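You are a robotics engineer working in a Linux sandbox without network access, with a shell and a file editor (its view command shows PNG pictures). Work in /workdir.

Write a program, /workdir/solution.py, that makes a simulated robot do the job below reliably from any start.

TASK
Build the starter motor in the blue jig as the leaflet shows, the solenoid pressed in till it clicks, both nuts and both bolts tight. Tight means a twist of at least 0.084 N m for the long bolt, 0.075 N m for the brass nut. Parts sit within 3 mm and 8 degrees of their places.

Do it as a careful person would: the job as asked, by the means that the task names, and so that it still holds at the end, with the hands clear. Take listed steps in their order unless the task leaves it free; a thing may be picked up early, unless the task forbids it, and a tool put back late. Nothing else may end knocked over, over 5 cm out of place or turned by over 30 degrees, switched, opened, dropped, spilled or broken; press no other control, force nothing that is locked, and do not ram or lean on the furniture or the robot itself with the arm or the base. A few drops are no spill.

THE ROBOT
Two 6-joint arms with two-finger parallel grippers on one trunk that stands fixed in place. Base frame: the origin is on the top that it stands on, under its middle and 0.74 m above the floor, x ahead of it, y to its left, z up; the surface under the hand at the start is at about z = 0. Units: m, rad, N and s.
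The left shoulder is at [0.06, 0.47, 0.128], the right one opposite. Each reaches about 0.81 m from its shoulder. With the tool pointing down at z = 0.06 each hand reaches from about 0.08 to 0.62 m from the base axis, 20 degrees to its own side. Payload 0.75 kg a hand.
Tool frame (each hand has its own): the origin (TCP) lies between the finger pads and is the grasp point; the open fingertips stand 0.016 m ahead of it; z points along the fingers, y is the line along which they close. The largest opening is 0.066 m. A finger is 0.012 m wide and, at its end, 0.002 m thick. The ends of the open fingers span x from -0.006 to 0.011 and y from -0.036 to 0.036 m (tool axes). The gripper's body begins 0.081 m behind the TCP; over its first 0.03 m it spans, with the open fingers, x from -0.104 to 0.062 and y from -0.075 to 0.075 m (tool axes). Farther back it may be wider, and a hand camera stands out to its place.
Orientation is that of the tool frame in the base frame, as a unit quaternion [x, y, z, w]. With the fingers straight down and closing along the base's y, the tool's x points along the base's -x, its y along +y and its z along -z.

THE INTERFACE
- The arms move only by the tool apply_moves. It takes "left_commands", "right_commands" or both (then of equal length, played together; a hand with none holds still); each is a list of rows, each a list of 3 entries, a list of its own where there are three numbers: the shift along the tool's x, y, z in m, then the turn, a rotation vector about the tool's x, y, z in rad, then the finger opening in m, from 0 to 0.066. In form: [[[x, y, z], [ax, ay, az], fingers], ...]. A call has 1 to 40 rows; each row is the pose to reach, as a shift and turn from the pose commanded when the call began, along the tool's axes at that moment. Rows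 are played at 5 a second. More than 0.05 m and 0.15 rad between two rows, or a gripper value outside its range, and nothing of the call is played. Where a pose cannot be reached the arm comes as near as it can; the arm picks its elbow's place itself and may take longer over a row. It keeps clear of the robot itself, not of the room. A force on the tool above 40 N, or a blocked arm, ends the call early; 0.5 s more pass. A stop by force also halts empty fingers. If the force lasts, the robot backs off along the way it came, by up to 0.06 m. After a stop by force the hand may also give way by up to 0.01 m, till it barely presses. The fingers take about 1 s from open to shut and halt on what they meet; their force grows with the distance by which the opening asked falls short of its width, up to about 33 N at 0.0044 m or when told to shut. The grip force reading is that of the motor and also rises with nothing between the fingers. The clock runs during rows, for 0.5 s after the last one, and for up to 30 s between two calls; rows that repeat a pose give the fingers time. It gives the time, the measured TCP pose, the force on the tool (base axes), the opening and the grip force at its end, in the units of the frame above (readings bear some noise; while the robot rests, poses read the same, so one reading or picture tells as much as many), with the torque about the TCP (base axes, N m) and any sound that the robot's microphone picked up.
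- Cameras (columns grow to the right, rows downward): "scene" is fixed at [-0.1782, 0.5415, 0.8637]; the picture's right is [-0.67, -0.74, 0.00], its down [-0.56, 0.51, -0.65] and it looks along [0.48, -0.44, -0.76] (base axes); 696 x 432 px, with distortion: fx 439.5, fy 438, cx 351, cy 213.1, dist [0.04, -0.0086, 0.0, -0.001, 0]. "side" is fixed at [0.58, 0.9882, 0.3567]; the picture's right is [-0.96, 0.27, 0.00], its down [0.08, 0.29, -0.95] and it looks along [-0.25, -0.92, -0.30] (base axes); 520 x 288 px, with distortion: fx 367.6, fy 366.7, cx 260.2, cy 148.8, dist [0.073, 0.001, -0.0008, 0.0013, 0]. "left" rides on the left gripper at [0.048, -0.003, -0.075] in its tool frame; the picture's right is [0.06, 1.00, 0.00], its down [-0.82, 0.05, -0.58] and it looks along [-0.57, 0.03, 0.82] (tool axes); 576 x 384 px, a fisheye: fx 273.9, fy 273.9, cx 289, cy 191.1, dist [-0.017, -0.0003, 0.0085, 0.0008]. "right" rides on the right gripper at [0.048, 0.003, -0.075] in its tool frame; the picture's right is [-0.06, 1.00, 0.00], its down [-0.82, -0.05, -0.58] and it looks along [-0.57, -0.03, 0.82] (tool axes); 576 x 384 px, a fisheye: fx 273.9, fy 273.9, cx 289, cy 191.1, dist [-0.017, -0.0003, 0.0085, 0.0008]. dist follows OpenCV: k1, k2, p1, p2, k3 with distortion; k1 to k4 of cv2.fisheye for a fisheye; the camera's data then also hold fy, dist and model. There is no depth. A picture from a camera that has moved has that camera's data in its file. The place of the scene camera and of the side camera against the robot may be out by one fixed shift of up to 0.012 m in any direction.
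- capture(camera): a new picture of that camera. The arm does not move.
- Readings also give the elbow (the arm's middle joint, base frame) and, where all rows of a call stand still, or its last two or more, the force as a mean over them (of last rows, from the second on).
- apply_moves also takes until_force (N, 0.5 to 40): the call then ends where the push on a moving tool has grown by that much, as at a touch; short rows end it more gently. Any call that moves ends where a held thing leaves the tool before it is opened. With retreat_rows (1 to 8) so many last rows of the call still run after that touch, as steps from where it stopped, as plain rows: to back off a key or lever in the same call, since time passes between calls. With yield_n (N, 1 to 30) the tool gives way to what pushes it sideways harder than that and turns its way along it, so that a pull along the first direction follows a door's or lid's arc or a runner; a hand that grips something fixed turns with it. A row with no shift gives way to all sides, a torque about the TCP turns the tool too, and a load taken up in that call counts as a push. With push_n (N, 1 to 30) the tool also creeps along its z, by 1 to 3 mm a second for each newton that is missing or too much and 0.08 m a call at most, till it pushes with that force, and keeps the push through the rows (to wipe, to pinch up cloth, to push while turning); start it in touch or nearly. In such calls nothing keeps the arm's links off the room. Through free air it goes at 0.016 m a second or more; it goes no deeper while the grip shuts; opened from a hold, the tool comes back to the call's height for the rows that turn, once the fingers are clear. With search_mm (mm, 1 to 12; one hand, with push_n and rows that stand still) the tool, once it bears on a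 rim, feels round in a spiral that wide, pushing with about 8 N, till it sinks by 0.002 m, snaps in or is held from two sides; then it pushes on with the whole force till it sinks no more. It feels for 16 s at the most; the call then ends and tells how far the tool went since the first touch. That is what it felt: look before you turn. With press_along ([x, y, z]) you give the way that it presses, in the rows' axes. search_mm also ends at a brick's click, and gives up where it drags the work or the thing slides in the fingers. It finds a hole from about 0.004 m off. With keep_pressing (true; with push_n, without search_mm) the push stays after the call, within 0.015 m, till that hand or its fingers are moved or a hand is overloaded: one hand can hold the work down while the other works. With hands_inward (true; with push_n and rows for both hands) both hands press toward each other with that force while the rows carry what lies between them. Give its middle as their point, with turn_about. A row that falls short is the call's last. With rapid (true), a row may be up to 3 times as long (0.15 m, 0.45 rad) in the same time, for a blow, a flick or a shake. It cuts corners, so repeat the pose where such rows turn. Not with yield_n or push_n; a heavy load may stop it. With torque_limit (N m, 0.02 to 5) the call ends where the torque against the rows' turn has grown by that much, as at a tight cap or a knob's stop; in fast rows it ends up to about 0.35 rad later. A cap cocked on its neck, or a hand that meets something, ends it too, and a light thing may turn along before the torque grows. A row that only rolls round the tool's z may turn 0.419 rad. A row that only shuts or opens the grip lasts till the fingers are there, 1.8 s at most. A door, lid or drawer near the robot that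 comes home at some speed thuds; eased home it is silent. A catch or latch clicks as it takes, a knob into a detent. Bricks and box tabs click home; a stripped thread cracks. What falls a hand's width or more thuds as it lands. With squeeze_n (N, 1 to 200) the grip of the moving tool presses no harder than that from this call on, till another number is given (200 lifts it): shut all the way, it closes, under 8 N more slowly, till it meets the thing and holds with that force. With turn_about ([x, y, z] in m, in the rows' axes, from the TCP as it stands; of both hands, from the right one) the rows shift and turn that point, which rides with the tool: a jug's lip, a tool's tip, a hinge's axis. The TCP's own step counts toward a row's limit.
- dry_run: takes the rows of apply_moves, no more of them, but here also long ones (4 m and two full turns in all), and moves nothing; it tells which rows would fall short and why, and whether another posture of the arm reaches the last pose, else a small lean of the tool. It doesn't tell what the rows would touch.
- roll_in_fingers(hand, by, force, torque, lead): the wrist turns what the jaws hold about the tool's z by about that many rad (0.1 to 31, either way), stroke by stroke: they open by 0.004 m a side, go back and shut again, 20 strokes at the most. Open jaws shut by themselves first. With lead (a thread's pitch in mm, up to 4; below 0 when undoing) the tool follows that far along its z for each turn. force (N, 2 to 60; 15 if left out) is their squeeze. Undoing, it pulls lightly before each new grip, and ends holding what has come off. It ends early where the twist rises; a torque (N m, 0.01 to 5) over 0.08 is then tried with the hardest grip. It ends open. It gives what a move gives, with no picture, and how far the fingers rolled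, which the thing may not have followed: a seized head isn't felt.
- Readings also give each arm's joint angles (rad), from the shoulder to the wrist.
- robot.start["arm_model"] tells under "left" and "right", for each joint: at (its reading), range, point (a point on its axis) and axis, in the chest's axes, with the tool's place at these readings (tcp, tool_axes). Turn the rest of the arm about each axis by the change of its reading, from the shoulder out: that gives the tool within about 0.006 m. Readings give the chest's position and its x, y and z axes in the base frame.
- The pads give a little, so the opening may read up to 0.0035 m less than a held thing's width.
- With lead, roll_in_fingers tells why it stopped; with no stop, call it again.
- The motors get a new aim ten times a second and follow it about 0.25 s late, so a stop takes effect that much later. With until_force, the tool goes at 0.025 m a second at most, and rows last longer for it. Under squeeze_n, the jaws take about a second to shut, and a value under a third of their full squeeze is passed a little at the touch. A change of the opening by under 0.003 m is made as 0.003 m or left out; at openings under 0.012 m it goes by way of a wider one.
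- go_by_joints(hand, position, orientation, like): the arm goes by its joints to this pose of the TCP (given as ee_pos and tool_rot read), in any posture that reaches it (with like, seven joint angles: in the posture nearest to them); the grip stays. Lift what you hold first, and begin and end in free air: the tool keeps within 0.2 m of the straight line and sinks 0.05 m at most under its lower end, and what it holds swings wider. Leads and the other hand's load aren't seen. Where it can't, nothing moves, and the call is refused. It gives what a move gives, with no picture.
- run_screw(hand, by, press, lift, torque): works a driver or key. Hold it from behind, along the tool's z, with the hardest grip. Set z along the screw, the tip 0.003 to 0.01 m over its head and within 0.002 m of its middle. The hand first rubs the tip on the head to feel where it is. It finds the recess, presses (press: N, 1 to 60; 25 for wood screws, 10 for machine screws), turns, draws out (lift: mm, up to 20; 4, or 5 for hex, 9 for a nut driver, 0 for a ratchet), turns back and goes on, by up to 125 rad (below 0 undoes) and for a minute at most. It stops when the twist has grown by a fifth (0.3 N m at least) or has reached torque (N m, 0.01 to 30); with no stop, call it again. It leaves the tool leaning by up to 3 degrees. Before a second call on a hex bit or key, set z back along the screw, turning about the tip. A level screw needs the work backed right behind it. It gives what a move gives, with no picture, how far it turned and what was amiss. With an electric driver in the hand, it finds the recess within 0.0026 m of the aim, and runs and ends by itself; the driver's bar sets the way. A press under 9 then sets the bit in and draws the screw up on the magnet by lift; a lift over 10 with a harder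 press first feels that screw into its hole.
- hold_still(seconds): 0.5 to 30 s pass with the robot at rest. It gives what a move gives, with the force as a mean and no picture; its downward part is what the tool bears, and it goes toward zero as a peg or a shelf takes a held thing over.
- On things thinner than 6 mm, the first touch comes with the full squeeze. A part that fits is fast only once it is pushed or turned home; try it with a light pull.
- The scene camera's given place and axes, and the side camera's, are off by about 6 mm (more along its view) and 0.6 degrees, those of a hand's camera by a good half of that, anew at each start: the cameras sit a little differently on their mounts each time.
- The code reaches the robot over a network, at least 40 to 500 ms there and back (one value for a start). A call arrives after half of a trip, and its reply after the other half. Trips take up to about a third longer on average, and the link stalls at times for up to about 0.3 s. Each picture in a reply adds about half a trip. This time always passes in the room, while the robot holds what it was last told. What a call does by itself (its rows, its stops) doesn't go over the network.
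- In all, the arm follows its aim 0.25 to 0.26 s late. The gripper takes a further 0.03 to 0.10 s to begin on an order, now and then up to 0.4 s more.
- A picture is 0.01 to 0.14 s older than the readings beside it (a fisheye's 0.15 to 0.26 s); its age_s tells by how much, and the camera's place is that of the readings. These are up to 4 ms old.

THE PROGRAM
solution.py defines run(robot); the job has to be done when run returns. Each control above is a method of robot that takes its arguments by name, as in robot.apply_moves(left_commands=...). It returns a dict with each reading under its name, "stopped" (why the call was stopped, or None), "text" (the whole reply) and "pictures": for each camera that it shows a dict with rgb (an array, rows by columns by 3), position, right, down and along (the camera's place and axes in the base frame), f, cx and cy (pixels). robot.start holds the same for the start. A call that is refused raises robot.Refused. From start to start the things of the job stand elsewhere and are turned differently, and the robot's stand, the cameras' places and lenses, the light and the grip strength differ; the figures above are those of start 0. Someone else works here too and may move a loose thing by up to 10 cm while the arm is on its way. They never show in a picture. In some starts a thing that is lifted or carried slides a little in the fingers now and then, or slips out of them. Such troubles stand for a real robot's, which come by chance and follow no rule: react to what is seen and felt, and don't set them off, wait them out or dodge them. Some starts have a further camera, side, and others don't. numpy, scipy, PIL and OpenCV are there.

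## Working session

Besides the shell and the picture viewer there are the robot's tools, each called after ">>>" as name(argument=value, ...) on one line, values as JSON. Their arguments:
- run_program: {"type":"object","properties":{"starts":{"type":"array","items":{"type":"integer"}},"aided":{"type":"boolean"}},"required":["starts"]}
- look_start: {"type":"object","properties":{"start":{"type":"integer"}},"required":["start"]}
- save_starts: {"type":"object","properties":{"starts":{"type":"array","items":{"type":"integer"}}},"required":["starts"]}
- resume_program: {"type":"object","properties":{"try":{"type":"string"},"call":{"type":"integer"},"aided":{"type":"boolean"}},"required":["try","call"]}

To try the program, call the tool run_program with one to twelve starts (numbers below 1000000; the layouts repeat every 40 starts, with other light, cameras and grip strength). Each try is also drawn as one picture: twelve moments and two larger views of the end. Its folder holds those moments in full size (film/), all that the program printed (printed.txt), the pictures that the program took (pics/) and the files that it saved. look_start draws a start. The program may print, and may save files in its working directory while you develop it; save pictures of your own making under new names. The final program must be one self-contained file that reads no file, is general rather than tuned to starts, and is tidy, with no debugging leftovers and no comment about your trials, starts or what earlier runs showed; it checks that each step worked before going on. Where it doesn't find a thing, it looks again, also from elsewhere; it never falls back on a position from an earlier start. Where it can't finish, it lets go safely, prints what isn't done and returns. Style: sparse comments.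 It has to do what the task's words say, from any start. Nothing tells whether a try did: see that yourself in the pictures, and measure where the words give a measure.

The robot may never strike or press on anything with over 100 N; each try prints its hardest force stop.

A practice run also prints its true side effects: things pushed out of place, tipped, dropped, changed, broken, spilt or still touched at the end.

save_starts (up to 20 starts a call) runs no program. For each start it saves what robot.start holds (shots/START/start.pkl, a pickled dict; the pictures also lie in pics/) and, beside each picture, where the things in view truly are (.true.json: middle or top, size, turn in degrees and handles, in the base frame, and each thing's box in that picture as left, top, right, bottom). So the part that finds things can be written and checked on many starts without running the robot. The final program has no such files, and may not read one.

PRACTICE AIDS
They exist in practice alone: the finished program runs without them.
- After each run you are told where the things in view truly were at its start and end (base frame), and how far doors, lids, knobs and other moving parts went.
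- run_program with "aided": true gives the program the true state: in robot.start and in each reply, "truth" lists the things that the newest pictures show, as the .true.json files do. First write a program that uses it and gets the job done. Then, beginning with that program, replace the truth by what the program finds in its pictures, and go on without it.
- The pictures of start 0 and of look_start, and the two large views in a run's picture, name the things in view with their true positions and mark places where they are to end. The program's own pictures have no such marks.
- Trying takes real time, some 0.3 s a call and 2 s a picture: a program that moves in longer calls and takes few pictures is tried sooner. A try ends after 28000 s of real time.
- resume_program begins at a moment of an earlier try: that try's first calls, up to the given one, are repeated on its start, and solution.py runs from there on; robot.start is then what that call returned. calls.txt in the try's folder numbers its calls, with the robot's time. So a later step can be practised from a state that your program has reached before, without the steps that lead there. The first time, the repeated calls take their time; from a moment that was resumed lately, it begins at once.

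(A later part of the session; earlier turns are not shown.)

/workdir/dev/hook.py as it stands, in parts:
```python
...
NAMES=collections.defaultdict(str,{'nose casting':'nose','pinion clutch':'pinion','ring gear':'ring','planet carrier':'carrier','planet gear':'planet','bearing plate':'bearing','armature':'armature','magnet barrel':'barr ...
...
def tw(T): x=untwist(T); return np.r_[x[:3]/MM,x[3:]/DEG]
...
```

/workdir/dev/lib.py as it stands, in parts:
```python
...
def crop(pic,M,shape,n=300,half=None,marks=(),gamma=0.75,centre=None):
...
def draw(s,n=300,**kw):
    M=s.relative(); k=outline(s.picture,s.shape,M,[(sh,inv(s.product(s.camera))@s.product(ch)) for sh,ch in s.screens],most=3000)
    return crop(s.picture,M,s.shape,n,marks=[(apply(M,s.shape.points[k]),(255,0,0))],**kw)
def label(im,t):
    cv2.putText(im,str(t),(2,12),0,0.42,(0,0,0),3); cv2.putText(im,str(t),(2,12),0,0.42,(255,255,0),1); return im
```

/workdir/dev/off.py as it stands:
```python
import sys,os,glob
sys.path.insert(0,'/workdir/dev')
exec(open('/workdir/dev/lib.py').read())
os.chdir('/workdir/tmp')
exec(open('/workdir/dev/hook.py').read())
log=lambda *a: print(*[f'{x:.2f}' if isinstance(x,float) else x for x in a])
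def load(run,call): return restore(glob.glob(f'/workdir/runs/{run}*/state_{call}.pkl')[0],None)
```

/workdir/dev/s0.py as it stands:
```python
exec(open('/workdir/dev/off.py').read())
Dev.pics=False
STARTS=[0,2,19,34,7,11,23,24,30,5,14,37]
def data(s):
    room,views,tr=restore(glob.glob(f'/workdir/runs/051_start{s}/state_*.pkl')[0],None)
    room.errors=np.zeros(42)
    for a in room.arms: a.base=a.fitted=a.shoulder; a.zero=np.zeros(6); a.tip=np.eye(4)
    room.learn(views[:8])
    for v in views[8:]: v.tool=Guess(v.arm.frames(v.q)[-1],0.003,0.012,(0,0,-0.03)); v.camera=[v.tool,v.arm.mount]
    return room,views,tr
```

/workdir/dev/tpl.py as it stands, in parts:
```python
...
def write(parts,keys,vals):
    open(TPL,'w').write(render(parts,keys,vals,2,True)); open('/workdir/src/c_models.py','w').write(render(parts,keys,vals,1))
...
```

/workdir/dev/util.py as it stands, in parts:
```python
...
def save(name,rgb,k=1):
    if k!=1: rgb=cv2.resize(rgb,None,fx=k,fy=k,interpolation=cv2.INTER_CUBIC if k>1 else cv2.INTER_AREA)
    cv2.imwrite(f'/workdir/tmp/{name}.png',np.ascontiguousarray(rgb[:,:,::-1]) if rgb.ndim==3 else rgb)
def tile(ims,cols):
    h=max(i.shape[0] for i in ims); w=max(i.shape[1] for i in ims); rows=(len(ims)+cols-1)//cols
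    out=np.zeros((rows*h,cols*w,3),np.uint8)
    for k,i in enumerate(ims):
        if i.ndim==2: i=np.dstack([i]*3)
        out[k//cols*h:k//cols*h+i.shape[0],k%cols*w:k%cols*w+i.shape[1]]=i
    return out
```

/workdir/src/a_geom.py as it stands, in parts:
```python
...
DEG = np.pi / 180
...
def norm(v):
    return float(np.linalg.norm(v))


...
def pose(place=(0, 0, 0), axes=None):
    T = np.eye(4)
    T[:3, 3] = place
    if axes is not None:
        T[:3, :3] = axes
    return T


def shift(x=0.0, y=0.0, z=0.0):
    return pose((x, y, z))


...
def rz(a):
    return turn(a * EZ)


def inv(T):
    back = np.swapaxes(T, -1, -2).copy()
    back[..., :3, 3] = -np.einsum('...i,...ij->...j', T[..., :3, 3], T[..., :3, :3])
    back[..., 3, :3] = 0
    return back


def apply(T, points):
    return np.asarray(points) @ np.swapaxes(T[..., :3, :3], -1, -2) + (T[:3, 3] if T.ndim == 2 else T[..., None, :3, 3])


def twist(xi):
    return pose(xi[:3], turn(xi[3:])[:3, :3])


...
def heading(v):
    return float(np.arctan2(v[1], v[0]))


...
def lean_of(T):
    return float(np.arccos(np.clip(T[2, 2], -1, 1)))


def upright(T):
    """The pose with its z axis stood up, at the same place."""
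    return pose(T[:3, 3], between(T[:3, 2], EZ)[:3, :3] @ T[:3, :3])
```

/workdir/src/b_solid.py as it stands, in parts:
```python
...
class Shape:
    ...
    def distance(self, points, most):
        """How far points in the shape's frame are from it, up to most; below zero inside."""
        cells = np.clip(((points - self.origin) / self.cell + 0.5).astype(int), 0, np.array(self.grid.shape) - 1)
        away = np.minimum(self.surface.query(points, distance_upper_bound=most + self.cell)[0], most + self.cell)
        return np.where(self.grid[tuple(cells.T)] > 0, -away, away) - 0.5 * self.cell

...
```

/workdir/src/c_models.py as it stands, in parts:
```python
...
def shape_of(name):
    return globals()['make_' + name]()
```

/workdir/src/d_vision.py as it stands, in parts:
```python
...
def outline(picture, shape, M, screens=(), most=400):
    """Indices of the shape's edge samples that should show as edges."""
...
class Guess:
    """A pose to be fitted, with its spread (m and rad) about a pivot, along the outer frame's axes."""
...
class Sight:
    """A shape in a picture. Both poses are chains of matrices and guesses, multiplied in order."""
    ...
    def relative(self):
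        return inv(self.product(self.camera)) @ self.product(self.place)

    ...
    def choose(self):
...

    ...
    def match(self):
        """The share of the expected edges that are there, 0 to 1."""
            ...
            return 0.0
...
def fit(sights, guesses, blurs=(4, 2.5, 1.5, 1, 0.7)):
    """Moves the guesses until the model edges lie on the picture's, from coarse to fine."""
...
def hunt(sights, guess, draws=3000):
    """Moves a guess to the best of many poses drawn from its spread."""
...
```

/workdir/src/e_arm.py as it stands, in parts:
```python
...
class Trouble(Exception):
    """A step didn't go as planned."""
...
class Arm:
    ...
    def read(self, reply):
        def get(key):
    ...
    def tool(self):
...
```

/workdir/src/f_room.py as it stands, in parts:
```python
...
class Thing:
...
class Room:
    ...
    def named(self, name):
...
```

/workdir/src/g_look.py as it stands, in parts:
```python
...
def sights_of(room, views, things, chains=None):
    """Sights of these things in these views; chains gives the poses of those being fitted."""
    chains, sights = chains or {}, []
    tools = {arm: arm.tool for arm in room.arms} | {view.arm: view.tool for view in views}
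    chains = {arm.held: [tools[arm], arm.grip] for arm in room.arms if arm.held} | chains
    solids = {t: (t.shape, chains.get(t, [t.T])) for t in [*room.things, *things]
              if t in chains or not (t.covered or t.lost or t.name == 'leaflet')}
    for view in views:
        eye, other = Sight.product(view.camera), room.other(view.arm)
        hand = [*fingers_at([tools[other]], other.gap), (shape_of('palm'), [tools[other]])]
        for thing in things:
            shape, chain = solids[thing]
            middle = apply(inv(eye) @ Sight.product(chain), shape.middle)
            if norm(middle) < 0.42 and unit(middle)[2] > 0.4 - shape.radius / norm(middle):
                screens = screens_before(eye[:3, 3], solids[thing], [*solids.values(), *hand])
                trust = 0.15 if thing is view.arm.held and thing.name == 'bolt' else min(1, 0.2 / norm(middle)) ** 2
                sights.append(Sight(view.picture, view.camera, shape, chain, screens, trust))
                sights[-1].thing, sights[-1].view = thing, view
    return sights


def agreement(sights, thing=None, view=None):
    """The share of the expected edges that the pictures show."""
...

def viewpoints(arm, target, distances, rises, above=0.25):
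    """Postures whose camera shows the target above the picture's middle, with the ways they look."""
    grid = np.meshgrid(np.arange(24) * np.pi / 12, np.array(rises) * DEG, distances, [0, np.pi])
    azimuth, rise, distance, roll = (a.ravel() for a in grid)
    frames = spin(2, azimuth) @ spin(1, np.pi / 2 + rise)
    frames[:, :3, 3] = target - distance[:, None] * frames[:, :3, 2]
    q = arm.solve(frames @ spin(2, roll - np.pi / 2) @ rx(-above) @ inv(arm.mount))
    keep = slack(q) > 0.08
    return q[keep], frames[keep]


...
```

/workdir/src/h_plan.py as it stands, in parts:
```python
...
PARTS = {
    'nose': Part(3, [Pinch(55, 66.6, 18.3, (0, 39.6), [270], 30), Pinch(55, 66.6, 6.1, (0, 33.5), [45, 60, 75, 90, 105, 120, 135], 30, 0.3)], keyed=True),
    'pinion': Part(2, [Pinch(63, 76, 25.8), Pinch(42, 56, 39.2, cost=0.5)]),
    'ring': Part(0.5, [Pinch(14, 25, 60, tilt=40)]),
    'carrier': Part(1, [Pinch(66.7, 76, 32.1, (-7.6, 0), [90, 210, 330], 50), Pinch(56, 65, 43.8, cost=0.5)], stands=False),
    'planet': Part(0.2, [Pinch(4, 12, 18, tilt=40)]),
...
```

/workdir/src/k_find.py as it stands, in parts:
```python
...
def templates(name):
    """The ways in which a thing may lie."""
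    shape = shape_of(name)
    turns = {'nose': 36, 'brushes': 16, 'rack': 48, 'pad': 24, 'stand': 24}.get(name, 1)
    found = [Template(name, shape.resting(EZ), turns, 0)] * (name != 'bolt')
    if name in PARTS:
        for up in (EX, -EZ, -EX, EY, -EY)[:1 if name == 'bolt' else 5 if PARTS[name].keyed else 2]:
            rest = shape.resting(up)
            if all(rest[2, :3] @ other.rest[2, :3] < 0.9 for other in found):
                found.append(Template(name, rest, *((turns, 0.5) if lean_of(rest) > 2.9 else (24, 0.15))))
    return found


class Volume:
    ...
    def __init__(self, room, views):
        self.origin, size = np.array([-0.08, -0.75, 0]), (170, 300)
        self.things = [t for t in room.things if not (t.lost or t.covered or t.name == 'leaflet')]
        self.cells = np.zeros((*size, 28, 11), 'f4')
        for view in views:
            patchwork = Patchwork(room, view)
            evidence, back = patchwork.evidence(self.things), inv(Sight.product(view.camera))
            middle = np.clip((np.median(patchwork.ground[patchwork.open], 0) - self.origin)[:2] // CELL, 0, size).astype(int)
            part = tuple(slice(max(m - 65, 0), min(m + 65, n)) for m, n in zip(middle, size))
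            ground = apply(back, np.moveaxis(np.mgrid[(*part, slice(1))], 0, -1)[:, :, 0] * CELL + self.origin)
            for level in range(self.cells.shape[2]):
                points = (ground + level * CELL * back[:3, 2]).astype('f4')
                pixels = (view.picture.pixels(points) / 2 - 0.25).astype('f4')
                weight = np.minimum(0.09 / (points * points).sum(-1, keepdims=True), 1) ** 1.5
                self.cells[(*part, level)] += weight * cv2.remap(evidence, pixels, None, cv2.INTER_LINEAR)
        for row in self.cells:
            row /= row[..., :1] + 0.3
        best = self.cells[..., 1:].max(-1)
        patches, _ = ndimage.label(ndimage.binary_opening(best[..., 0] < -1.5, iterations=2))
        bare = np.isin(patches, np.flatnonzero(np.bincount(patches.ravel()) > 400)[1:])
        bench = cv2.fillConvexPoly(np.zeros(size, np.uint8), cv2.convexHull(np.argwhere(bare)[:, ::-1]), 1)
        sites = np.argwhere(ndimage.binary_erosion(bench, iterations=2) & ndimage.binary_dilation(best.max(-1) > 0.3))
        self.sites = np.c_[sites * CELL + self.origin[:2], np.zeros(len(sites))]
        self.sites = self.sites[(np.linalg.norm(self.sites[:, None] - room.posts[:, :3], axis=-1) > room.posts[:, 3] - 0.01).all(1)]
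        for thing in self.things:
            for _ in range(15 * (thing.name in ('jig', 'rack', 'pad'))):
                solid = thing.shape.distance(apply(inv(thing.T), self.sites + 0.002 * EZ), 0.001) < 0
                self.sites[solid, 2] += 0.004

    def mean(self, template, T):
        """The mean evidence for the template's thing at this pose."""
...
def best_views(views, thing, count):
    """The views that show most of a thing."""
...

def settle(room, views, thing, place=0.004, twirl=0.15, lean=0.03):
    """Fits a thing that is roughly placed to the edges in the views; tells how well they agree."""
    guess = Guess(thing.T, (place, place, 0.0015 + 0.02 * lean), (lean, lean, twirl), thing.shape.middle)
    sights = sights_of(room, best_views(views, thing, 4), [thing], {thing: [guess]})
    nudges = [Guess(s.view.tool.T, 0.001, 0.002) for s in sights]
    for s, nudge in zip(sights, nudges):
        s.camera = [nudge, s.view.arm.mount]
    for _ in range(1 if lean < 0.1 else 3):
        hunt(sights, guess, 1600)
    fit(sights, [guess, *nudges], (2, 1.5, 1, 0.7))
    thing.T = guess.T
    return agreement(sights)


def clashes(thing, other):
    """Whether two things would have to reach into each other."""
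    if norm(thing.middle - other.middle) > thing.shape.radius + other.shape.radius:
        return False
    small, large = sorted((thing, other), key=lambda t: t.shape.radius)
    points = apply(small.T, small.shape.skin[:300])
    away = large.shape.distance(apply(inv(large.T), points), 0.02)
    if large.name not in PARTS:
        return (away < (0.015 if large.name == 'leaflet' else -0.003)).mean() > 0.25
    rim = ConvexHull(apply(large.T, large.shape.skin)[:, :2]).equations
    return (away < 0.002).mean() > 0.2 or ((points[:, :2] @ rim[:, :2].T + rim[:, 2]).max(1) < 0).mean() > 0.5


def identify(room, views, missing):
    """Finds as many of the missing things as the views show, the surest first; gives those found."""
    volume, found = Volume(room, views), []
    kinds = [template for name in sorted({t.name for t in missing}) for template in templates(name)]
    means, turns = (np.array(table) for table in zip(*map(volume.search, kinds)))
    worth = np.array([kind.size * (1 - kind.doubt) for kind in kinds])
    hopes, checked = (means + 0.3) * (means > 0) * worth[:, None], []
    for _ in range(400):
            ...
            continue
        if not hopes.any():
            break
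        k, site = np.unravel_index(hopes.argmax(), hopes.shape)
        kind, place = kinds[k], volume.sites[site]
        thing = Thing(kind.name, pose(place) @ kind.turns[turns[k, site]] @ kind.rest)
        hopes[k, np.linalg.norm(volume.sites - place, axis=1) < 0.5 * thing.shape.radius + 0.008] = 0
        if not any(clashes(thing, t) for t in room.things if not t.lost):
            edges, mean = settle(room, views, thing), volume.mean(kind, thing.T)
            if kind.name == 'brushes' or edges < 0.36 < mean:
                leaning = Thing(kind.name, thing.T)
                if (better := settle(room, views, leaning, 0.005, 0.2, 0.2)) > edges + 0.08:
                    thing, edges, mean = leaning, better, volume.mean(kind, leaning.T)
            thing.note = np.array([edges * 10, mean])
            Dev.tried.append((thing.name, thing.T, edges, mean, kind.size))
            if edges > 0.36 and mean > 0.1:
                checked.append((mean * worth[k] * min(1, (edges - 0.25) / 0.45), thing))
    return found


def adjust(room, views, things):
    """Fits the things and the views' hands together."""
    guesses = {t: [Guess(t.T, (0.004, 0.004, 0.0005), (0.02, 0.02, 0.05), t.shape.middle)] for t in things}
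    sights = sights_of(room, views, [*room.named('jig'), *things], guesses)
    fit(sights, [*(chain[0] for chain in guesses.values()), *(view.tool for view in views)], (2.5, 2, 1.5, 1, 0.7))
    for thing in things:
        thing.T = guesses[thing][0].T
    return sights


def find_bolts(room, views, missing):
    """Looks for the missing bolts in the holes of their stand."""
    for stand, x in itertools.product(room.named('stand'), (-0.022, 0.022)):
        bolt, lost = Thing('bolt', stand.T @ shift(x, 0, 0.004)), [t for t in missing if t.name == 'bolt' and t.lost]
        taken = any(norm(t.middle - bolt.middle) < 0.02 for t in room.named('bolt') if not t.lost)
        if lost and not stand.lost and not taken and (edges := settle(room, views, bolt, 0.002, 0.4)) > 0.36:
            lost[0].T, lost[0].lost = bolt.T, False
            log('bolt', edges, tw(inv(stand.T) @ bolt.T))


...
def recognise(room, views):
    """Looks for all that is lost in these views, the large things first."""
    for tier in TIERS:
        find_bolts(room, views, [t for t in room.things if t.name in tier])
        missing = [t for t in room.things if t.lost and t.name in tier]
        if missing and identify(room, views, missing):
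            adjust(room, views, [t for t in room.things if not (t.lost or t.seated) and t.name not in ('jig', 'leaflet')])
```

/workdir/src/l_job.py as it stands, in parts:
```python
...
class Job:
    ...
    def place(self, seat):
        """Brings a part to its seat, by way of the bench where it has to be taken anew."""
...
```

```bash
cd /workdir/dev; cat > t10.py <<'E'
exec(open('/workdir/dev/s0.py').read())
log=lambda *a:0
ims=[]
for s,n in [(int(a.split(':')[0]),a.split(':')[1]) for a in sys.argv[1:]]:
    room,views,tr=data(s); th,tools,tried=pickle.load(open(f'/workdir/tmp/res{s}.pkl','rb'))
    room.things=[Thing(a,T) for a,T in th]
    for v,T in zip(views,tools): v.tool.T=T
    G=twist(room.errors[36:]); cs=np.array([apply(G,x['centre']) for x in tr if NAMES[x['name']]==n])
    ts=room.named(n); D=np.array([np.linalg.norm(cs-t.middle,axis=1) for t in ts])
    t=ts[D.min(1).argmax()]; c=cs[D.min(0).argmax()]
    for g in sights_of(room,best_views(views,t,3),[t]): ims.append(label(draw(g,230,half=0.06),f'{s} {(t.middle*1000).astype(int)}'))
    print(s,n,'false',[(int(lean_of(T)/DEG),round(e,2),round(float(m),2)) for a,T,e,m,_ in tried if a==n and norm(apply(T,t.shape.middle)-t.middle)<0.01])
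    print(s,n,'at true',[(a,int(lean_of(T)/DEG),round(e,2),round(float(m),2)) for a,T,e,m,_ in tried if norm(apply(T,shape_of(a).middle)-c)<0.02])
    t.T=pose(c-t.shape.middle)
    for g in sights_of(room,best_views(views,t,3),[t]): ims.append(crop(g.picture,g.relative(),g.shape,230,half=0.06))
    ims+=[ims[0]*0]*(-len(ims)%6)
save('a',tile(ims,6))
E
python3 t10.py 11:cover 11:planet 0:nut
```

```text
11 cover false [(105, 0.66, 1.06)]
11 cover at true [('cover', 1, 0.42, 1.72), ('cover', 32, 0.23, 1.56), ('cover', 92, 0.18, 1.59), ('carrier', 77, 0.13, 1.26), ('armature', 90, 0.15, 0.94), ('pinion', 90, 0.18, 0.76), ('cover', 178, 0.31, 1.68), ('brushes', 6, 0.13, -0.02), ('plunger', 91, 0.23, 1.58), ('planet', 2, 0.36, 2.06), ('planet', 1, 0.36, 2.07), ('planet', 2, 0.36, 2.06), ('plunger', 40, 0.33, 1.48), ('plunger', 3, 0.29, 1.52), ('plunger', 17, 0.37, 1.33), ('planet', 88, 0.31, 2.31), ('planet', 25, 0.42, 2.07), ('planet', 177, 0.42, 1.93), ('planet', 178, 0.4, 1.96), ('planet', 178, 0.43, 1.95), ('planet', 157, 0.45, 1.97), ('plunger', 16, 0.33, 1.3), ('planet', 178, 0.41, 1.93), ('plunger', 40, 0.34, 1.48), ('plunger', 176, 0.31, 1.61), ('plunger', 177, 0.3, 1.6), ('plunger', 173, 0.31, 1.36)]
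11 planet false [(25, 0.42, 2.07), (157, 0.45, 1.97)]
11 planet at true [('planet', 1, 0.54, 0.83)]
0 nut false [(1, 0.59, 1.3), (98, 0.39, 1.13)]
0 nut at true [('nut', 1, 0.54, 1.22), ('nut', 97, 0.45, 0.84)]
```

View /workdir/tmp/a.png

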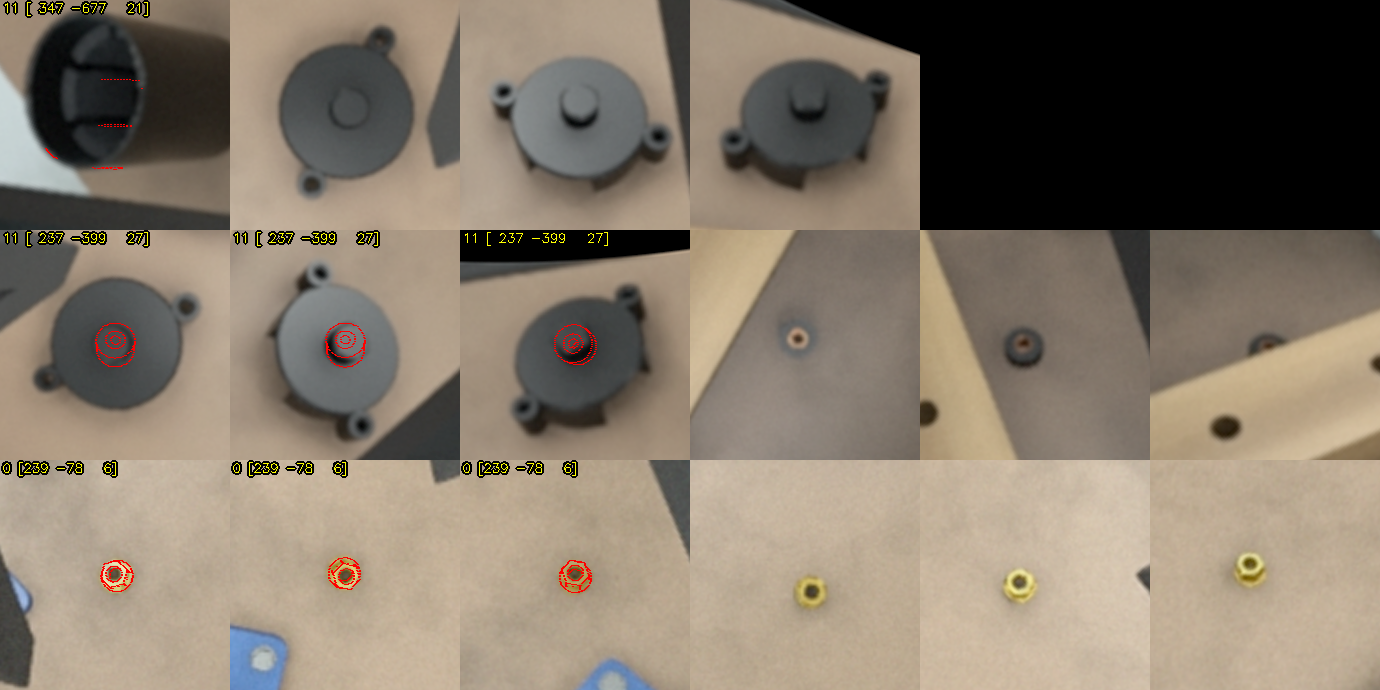

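```bash
cd /workdir; python3 - <<'E'
p='/workdir/src/k_find.py'; s=open(p).read()
def rep(a,b):
    global s
    assert s.count(a)==1,(s.count(a),a)
    s=s.replace(a,b)
rep("""'brushes': 16,""","""'brushes': 16, 'cover': 16,""")
a=s.index('def settle('); b=s.index('def clashes(')
s=s[:a]+'''def settle(room, views, thing, place=0.004, twirl=0.15, lean=0.03):
    """Fits a thing that is roughly placed to the edges in the views; gives its sights."""
    guess = Guess(thing.T, (place, place, 0.0015 + 0.02 * lean), (lean, lean, twirl), thing.shape.middle)
    sights = sights_of(room, best_views(views, thing, 4), [thing], {thing: [guess]})
    nudges = [Guess(s.view.tool.T, 0.001, 0.002) for s in sights]
    for s, nudge in zip(sights, nudges):
        s.camera = [nudge, s.view.arm.mount]
    for _ in range(1 if lean < 0.1 else 3):
        hunt(sights, guess, 1600)
    fit(sights, [guess, *nudges], (2, 1.5, 1, 0.7))
    thing.T = guess.T
    return sights


def credit(sights):
    """The agreement, less where other things hide most of what should be seen."""
    whole = sum(len(outline(s.picture, s.shape, s.relative())) for s in sights)
    return agreement(sights) * min(1, 2.5 * sum(len(s.k) for s in sights) / (whole + 1))


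def touches(room, thing, gap):
    skin = apply(thing.T, thing.shape.skin[:300])
    return any(t.shape.distance(apply(inv(t.T), skin), gap).min() < gap for t in room.things
               if t is not thing and not t.lost and norm(t.middle - thing.middle) < t.shape.radius + thing.shape.radius + gap)


def stand_up(room, thing):
    """Puts a thing that stands free and nearly upright on the bench exactly so."""
    if lean_of(thing.T) < 0.2 and thing.T[2, 3] < 0.0025 and not touches(room, thing, 0.002):
        level = pose(axes=upright(thing.T)[:3, :3])
        thing.T = shift(*(thing.middle - apply(level, thing.shape.middle))[:2]) @ level


'''+s[b:]
rep('''            edges, mean = settle(room, views, thing), volume.mean(kind, thing.T)
            if kind.name == 'brushes' or edges < 0.36 < mean:
                leaning = Thing(kind.name, thing.T)
                if (better := settle(room, views, leaning, 0.005, 0.2, 0.2)) > edges + 0.08:
''','''            edges, mean = credit(settle(room, views, thing)), volume.mean(kind, thing.T)
            if kind.name in PARTS and edges < 0.5 < mean and touches(room, thing, 0.006):
                leaning = Thing(kind.name, thing.T)
                if (better := credit(settle(room, views, leaning, 0.005, 0.2, 0.2))) > edges + 0.08:
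''')
rep('''        thing.T = guesses[thing][0].T
    return sights
''','''        thing.T = guesses[thing][0].T
        stand_up(room, thing)
''')
rep('''    sights = sights_of(room, views, [*room.named('jig'), *things], guesses)
''','''    built = [t for t in room.things if t.name == 'jig' or t.seated and not t.covered]
    sights = sights_of(room, views, [*built, *things], guesses)
''')
rep('''def adjust(room, views, things):
    """Fits the things and the views' hands together."""
''','''def adjust(room, views):
    """Fits the loose things and the views' hands together."""
    things = [t for t in room.things if not (t.lost or t.seated) and t.name not in ('jig', 'leaflet')]
''')
rep('''            adjust(room, views, [t for t in room.things if not (t.lost or t.seated) and t.name not in ('jig', 'leaflet')])''','''            adjust(room, views)


def find_turn(room, views, thing):
    """Tries a thing that looks much the same all round at every turn about its own axis."""
    trials = []
    for angle in np.arange(8 if thing.name == 'carrier' else 12) * 15 * DEG:
        trial = Thing(thing.name, thing.T @ rz(angle))
        trials.append((settle(room, views, trial, 0.001, 0.12, 0.02 if lean_of(thing.T) < 0.5 else 0.09), trial))
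    sights, best = max(trials, key=lambda entry: support(entry[0]))
    odds = [support(sights, half) for half in (best.T, best.T @ rz(np.pi))]
    log('turn', thing.name, np.array([support(s) for s, _ in trials]) * 100, np.array(odds) * 100)
    thing.T = best.T @ rz(np.pi * (odds[1] > odds[0]))''')
rep('''(edges := settle(room, views, bolt, 0.002, 0.4))''','''(edges := agreement(settle(room, views, bolt, 0.002, 0.4)))''')
rep('''        bench = cv2.fillConvexPoly(np.zeros(size, np.uint8), cv2.convexHull(np.argwhere(bare)[:, ::-1]), 1)
''','''        if not bare.any():
            raise Trouble("the bench isn't in view")
        bench = cv2.fillConvexPoly(np.zeros(size, np.uint8), cv2.convexHull(np.argwhere(bare)[:, ::-1]), 1)
''')
open(p,'w').write(s)

p='/workdir/src/g_look.py'; s=open(p).read()
rep('''def viewpoints(''','''def support(sights, *place):
    """The edges that are there, less a share of all that are expected, with the thing where it is or at this place."""
    if place:
        sights = [Sight(s.picture, s.camera, s.shape, place, s.screens, s.trust) for s in sights]
        for s in sights:
            s.choose()
    return sum(s.trust * (s.match() - 0.3) * len(s.k) / (s.k[-1] + 1) for s in sights if len(s.k) >= 8)


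def viewpoints(''')
rep('''    solids = {t: (t.shape, chains.get(t, [t.T])) for t in [*room.things, *things]
              if t in chains or not (t.covered or t.lost or t.name == 'leaflet')}
''','''    solids = {t: (t.shape, chains.get(t, [t.T])) for t in [*room.things, *things]
              if t in chains or not (t.covered or t.lost or t.name == 'leaflet')}
''')
open(p,'w').write(s)

p='/workdir/src/k_find.py'; s=open(p).read()
rep('''    trials = []
    for angle in np.arange(8 if thing.name == 'carrier' else 12) * 15 * DEG:
        trial = Thing(thing.name, thing.T @ rz(angle))
        trials.append((settle(room, views, trial, 0.001, 0.12, 0.02 if lean_of(thing.T) < 0.5 else 0.09), trial))
    sights, best = max(trials, key=lambda entry: support(entry[0]))
    odds = [support(sights, half) for half in (best.T, best.T @ rz(np.pi))]
    log('turn', thing.name, np.array([support(s) for s, _ in trials]) * 100, np.array(odds) * 100)
    thing.T = best.T @ rz(np.pi * (odds[1] > odds[0]))''','''    start, trials = thing.T, []
    for angle in np.arange(8 if thing.name == 'carrier' else 12) * 15 * DEG:
        thing.T = start @ rz(angle)
        sights = settle(room, views, thing, 0.001, 0.12, 0.02 if lean_of(start) < 0.5 else 0.09)
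        trials += [(support(sights, T), T) for T in (thing.T, thing.T @ rz(np.pi))]
    thing.T = max(trials, key=lambda trial: trial[0])[1]
    log('turn', thing.name, np.array([t[0] for t in trials]).reshape(-1, 2).T * 1000)''')
open(p,'w').write(s)
E
cat > dev/t11.py <<'E'
exec(open('/workdir/dev/s0.py').read())
np.set_printoptions(precision=0)
ims=[]; n=sys.argv[1]
for s in map(int,sys.argv[2:]):
    room,views,tr=data(s); th,tools,tried=pickle.load(open(f'/workdir/tmp/res{s}.pkl','rb'))
    room.things=[Thing(a,T) for a,T in th]
    for v,T in zip(views,tools): v.tool.T=T
    t=room.named(n)[0]; t0=time.time(); find_turn(room,views,t)
    x=[x for x in tr if NAMES[x['name']]==n][0]; print(s,'yaw',round(heading(t.T[:3,0])/DEG),x['yaw'],x['tilt'],round(time.time()-t0,1))
    for g in sights_of(room,best_views(views,t,3),[t]): ims.append(label(draw(g,230,half=0.06),s))
    ims+=[ims[0]*0]*(-len(ims)%3)
save('a',tile(ims,6))
E
cd dev; (OMP_NUM_THREADS=1 python3 t8.py 24 0 2 19 34 7 & OMP_NUM_THREADS=1 python3 t8.py 30 11 23 5 14 37; wait) | grep lost | cut -c1-260
```

```text
30 31 149 lost [] wrong [] med 2.8 417
24 37 198 lost [] wrong [] med 4.1 441
11 33 213 lost [] wrong [] med 2.7 478
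0 35 227 lost [] wrong [('barrel', 7, 0, 0), ('solenoid', 7, 91, 92), ('cover', 8, 0, 0), ('nut', 8, 0, 1), ('nut', 178, 0, 0)] med 4.8 501
23 33 218 lost [] wrong [] med 2.6 478
2 31 146 lost [] wrong [] med 3.6 501
5 34 209 lost [] wrong [('pinion', 8, 0, 0), ('barrel', 7, 0, 0)] med 5.0 480
19 36 255 lost [] wrong [('barrel', 8, 0, 0), ('plunger', 8, 0, 0), ('solenoid', 7, 91, 91)] med 4.8 501
14 34 257 lost [] wrong [] med 2.5 480
34 30 178 lost [] wrong [('pinion', 8, 0, 0), ('plunger', 8, 0, 0)] med 6.3 501
37 29 127 lost [] wrong [] med 2.9 480
7 30 206 lost [] wrong [('nose', 11, 0, 0), ('pinion', 11, 0, 0), ('ring', 11, 0, 0), ('carrier', 11, 0, 0), ('planet', 10, 0, 0), ('planet', 10, 0, 0), ('planet', 10, 0, 0), ('bearing', 10, 0, 0), ('armature', 11, 90, 90), ('barrel', 7, 0, 0), ('plunger', 9, 
```

```bash
cd /workdir/dev; OMP_NUM_THREADS=1 python3 t11.py solenoid 0 2 19 34 7 11 23 24 | grep -v '^ \[' | cut -c1-150
```

```text
learn 8 [0. 0. 0. 0. 0. 0.] trunk [ 7. -2.  0.]
turn solenoid [[78. 78. 74. 51. 49. 49. 48. 48. 54. 55. 61. 63.]
0 yaw -7 43.0 91 0.8
learn 8 [1. 1. 0. 0. 0. 0.] trunk [-0. -4. -0.]
turn solenoid [[53. 52. 41. 32. 34. 33. 33. 32. 34. 35. 39. 41.]
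2 yaw 7 -16.0 91 0.5
learn 8 [1. 1. 0. 0. 0. 0.] trunk [ 5.  7. -0.]
turn solenoid [[38. 37. 41. 25. 25. 25. 21. 21. 27. 27. 32. 36.]
19 yaw 29 102.0 91 0.5
learn 8 [1. 0. 0. 0. 0. 0.] trunk [-2. 12. -0.]
turn solenoid [[51. 51. 49. 31. 28. 28. 29. 28. 29. 37. 40. 39.]
34 yaw -10 32.0 91 0.7
learn 8 [1. 0. 0. 0. 0. 0.] trunk [ 13. -15.  -1.]
turn solenoid [[84. 83. 69. 57. 56. 57. 55. 56. 50. 53. 66. 72.]
7 yaw 83 87.0 91 0.8
learn 8 [1. 1. 1. 0. 0. 0.] trunk [-10.  -7.  -1.]
turn solenoid [[51. 51. 34. 30. 25. 22. 22. 25. 27. 27. 33. 34.]
11 yaw -9 -18.0 91 0.8
learn 8 [0. 1. 0. 0. 0. 0.] trunk [-1.  4.  1.]
turn solenoid [[81. 79. 76. 57. 55. 53. 53. 54. 53. 64. 67. 69.]
23 yaw -167 -170.0 91 0.7
learn 8 [1. 1. 0. 0. 0. 0.] trunk [-26. -27.   3.]
turn solenoid [[83. 84. 72. 53. 52. 55. 55. 53. 55. 59. 71. 76.]
24 yaw 35 89.0 91 0.8
```

View /workdir/tmp/a.png

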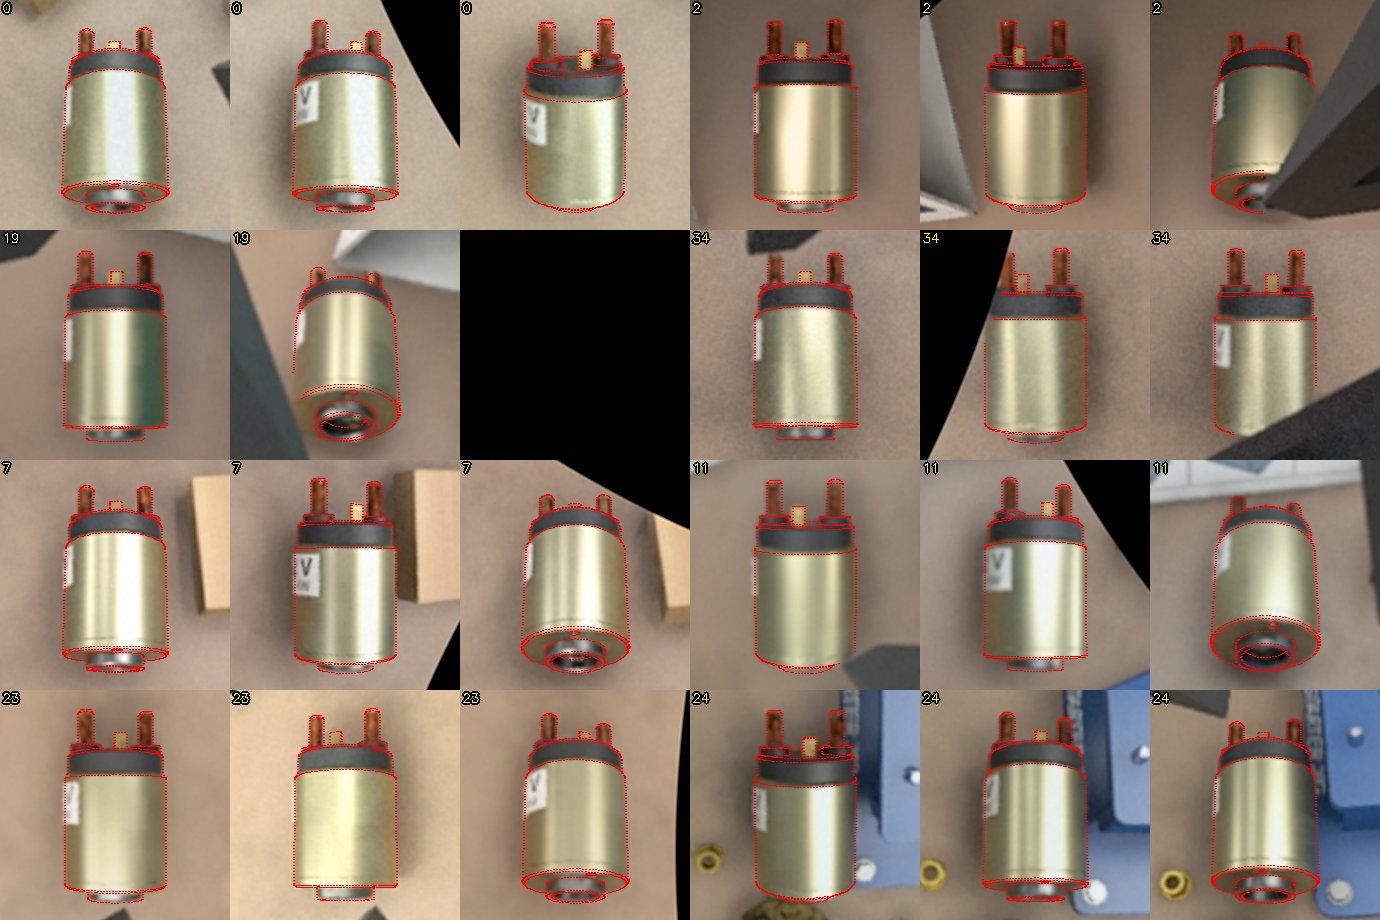

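```bash
cd /workdir/dev; sed -i 's/^np.set_printoptions(precision=0)/np.set_printoptions(precision=0); L=[]; log=lambda *a:L.append(a)/; s/round(time.time()-t0,1))/L[-1][2].max(1))/' t11.py; (for n in cover; do OMP_NUM_THREADS=1 python3 t11.py $n 0 2 19 34 7 11 23 24 30 5 14 37 > ../tmp/c1.txt; done & for n in carrier solenoid; do OMP_NUM_THREADS=1 python3 t11.py $n 0 2 19 34 7 11 23 24 30 5 14 37 > ../tmp/c_$n.txt; done; wait); paste ../tmp/c1.txt ../tmp/c_carrier.txt ../tmp/c_solenoid.txt
```

```text
0 yaw -168 -168.0 0 [113. 113.]	0 yaw 65 -55.0 0 [17. 16.]	0 yaw -7 43.0 91 [78. 64.]
2 yaw -132 -132.0 0 [127. 127.]	2 yaw 36 35.0 0 [75. 66.]	2 yaw 7 -16.0 91 [53. 42.]
19 yaw -96 -95.0 0 [100.  99.]	19 yaw 64 65.0 0 [71. 65.]	19 yaw 29 102.0 91 [41. 40.]
34 yaw 102 102.0 0 [92. 93.]	34 yaw 14 -105.0 0 [50. 49.]	34 yaw -10 32.0 91 [51. 37.]
7 yaw 176 176.0 0 [91. 94.]	7 yaw 24 145.0 0 [55. 34.]	7 yaw 83 87.0 91 [84. 74.]
11 yaw 123 123.0 0 [68. 68.]	11 yaw -32 -32.0 0 [54. 51.]	11 yaw -9 -18.0 91 [51. 44.]
23 yaw -162 -163.0 0 [114. 111.]	23 yaw -9 -10.0 75 [41. 31.]	23 yaw -167 -170.0 91 [81. 71.]
24 yaw 102 98.0 0 [113. 110.]	24 yaw -26 16.0 75 [37. 33.]	24 yaw 35 89.0 91 [84. 74.]
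30 yaw -72 -73.0 0 [97. 97.]	30 yaw 148 -93.0 0 [62. 59.]	30 yaw -69 -84.0 91 [70. 58.]
5 yaw -77 -77.0 0 [108. 104.]	5 yaw 32 -89.0 0 [67. 41.]	5 yaw -93 -69.0 91 [72. 56.]
14 yaw -115 -115.0 0 [114. 116.]	14 yaw 10 9.0 0 [68. 63.]	14 yaw 87 -80.0 0 [54. 43.]
37 yaw -3 -3.0 0 [104. 102.]	37 yaw 47 167.0 0 [60. 51.]	37 yaw -14 -27.0 91 [73. 64.]
```

```bash
cd /workdir/dev; cat > t12.py <<'E'
exec(open('/workdir/dev/s0.py').read())
s=14;n='solenoid';ims=[]
room,views,tr=data(s); th,tools,tried=pickle.load(open(f'/workdir/tmp/res{s}.pkl','rb'))
room.things=[Thing(a,T) for a,T in th]
for v,T in zip(views,tools): v.tool.T=T
t=room.named(n)[0]; find_turn(room,views,t); print(tw(t.T),[x for x in tr if NAMES[x['name']]==n])
ss=sights_of(room,best_views(views,t,4),[t])
for g in ss: ims.append(label(draw(g,330,half=0.065),s))
for g in ss: ims.append(crop(g.picture,g.relative(),g.shape,330,half=0.065))
save('a',tile(ims,len(ss)))
E
python3 t12.py
```

```text
learn 8 [0.6 0.7 0.4 0.2 0.1 0.1] trunk [18.7  4.   0.1]
turn solenoid [[37.  31.1 29.7 31.2 53.5 53.7 53.4 51.5 51.7 47.5 30.1 32.7]
 [30.8 32.4 28.9 28.9 43.3 43.  43.1 40.3 40.1 41.9 33.2 30.6]]
[ 379.4 -383.2   -0.1    0.2   -0.3   86.8] [{'name': 'new solenoid', 'centre': [0.358, -0.388, 0.049], 'size': [0.053, 0.053, 0.097], 'yaw': -80.0, 'tilt': 0, 'foot_top_z': [0.0, 0.097]}]
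```

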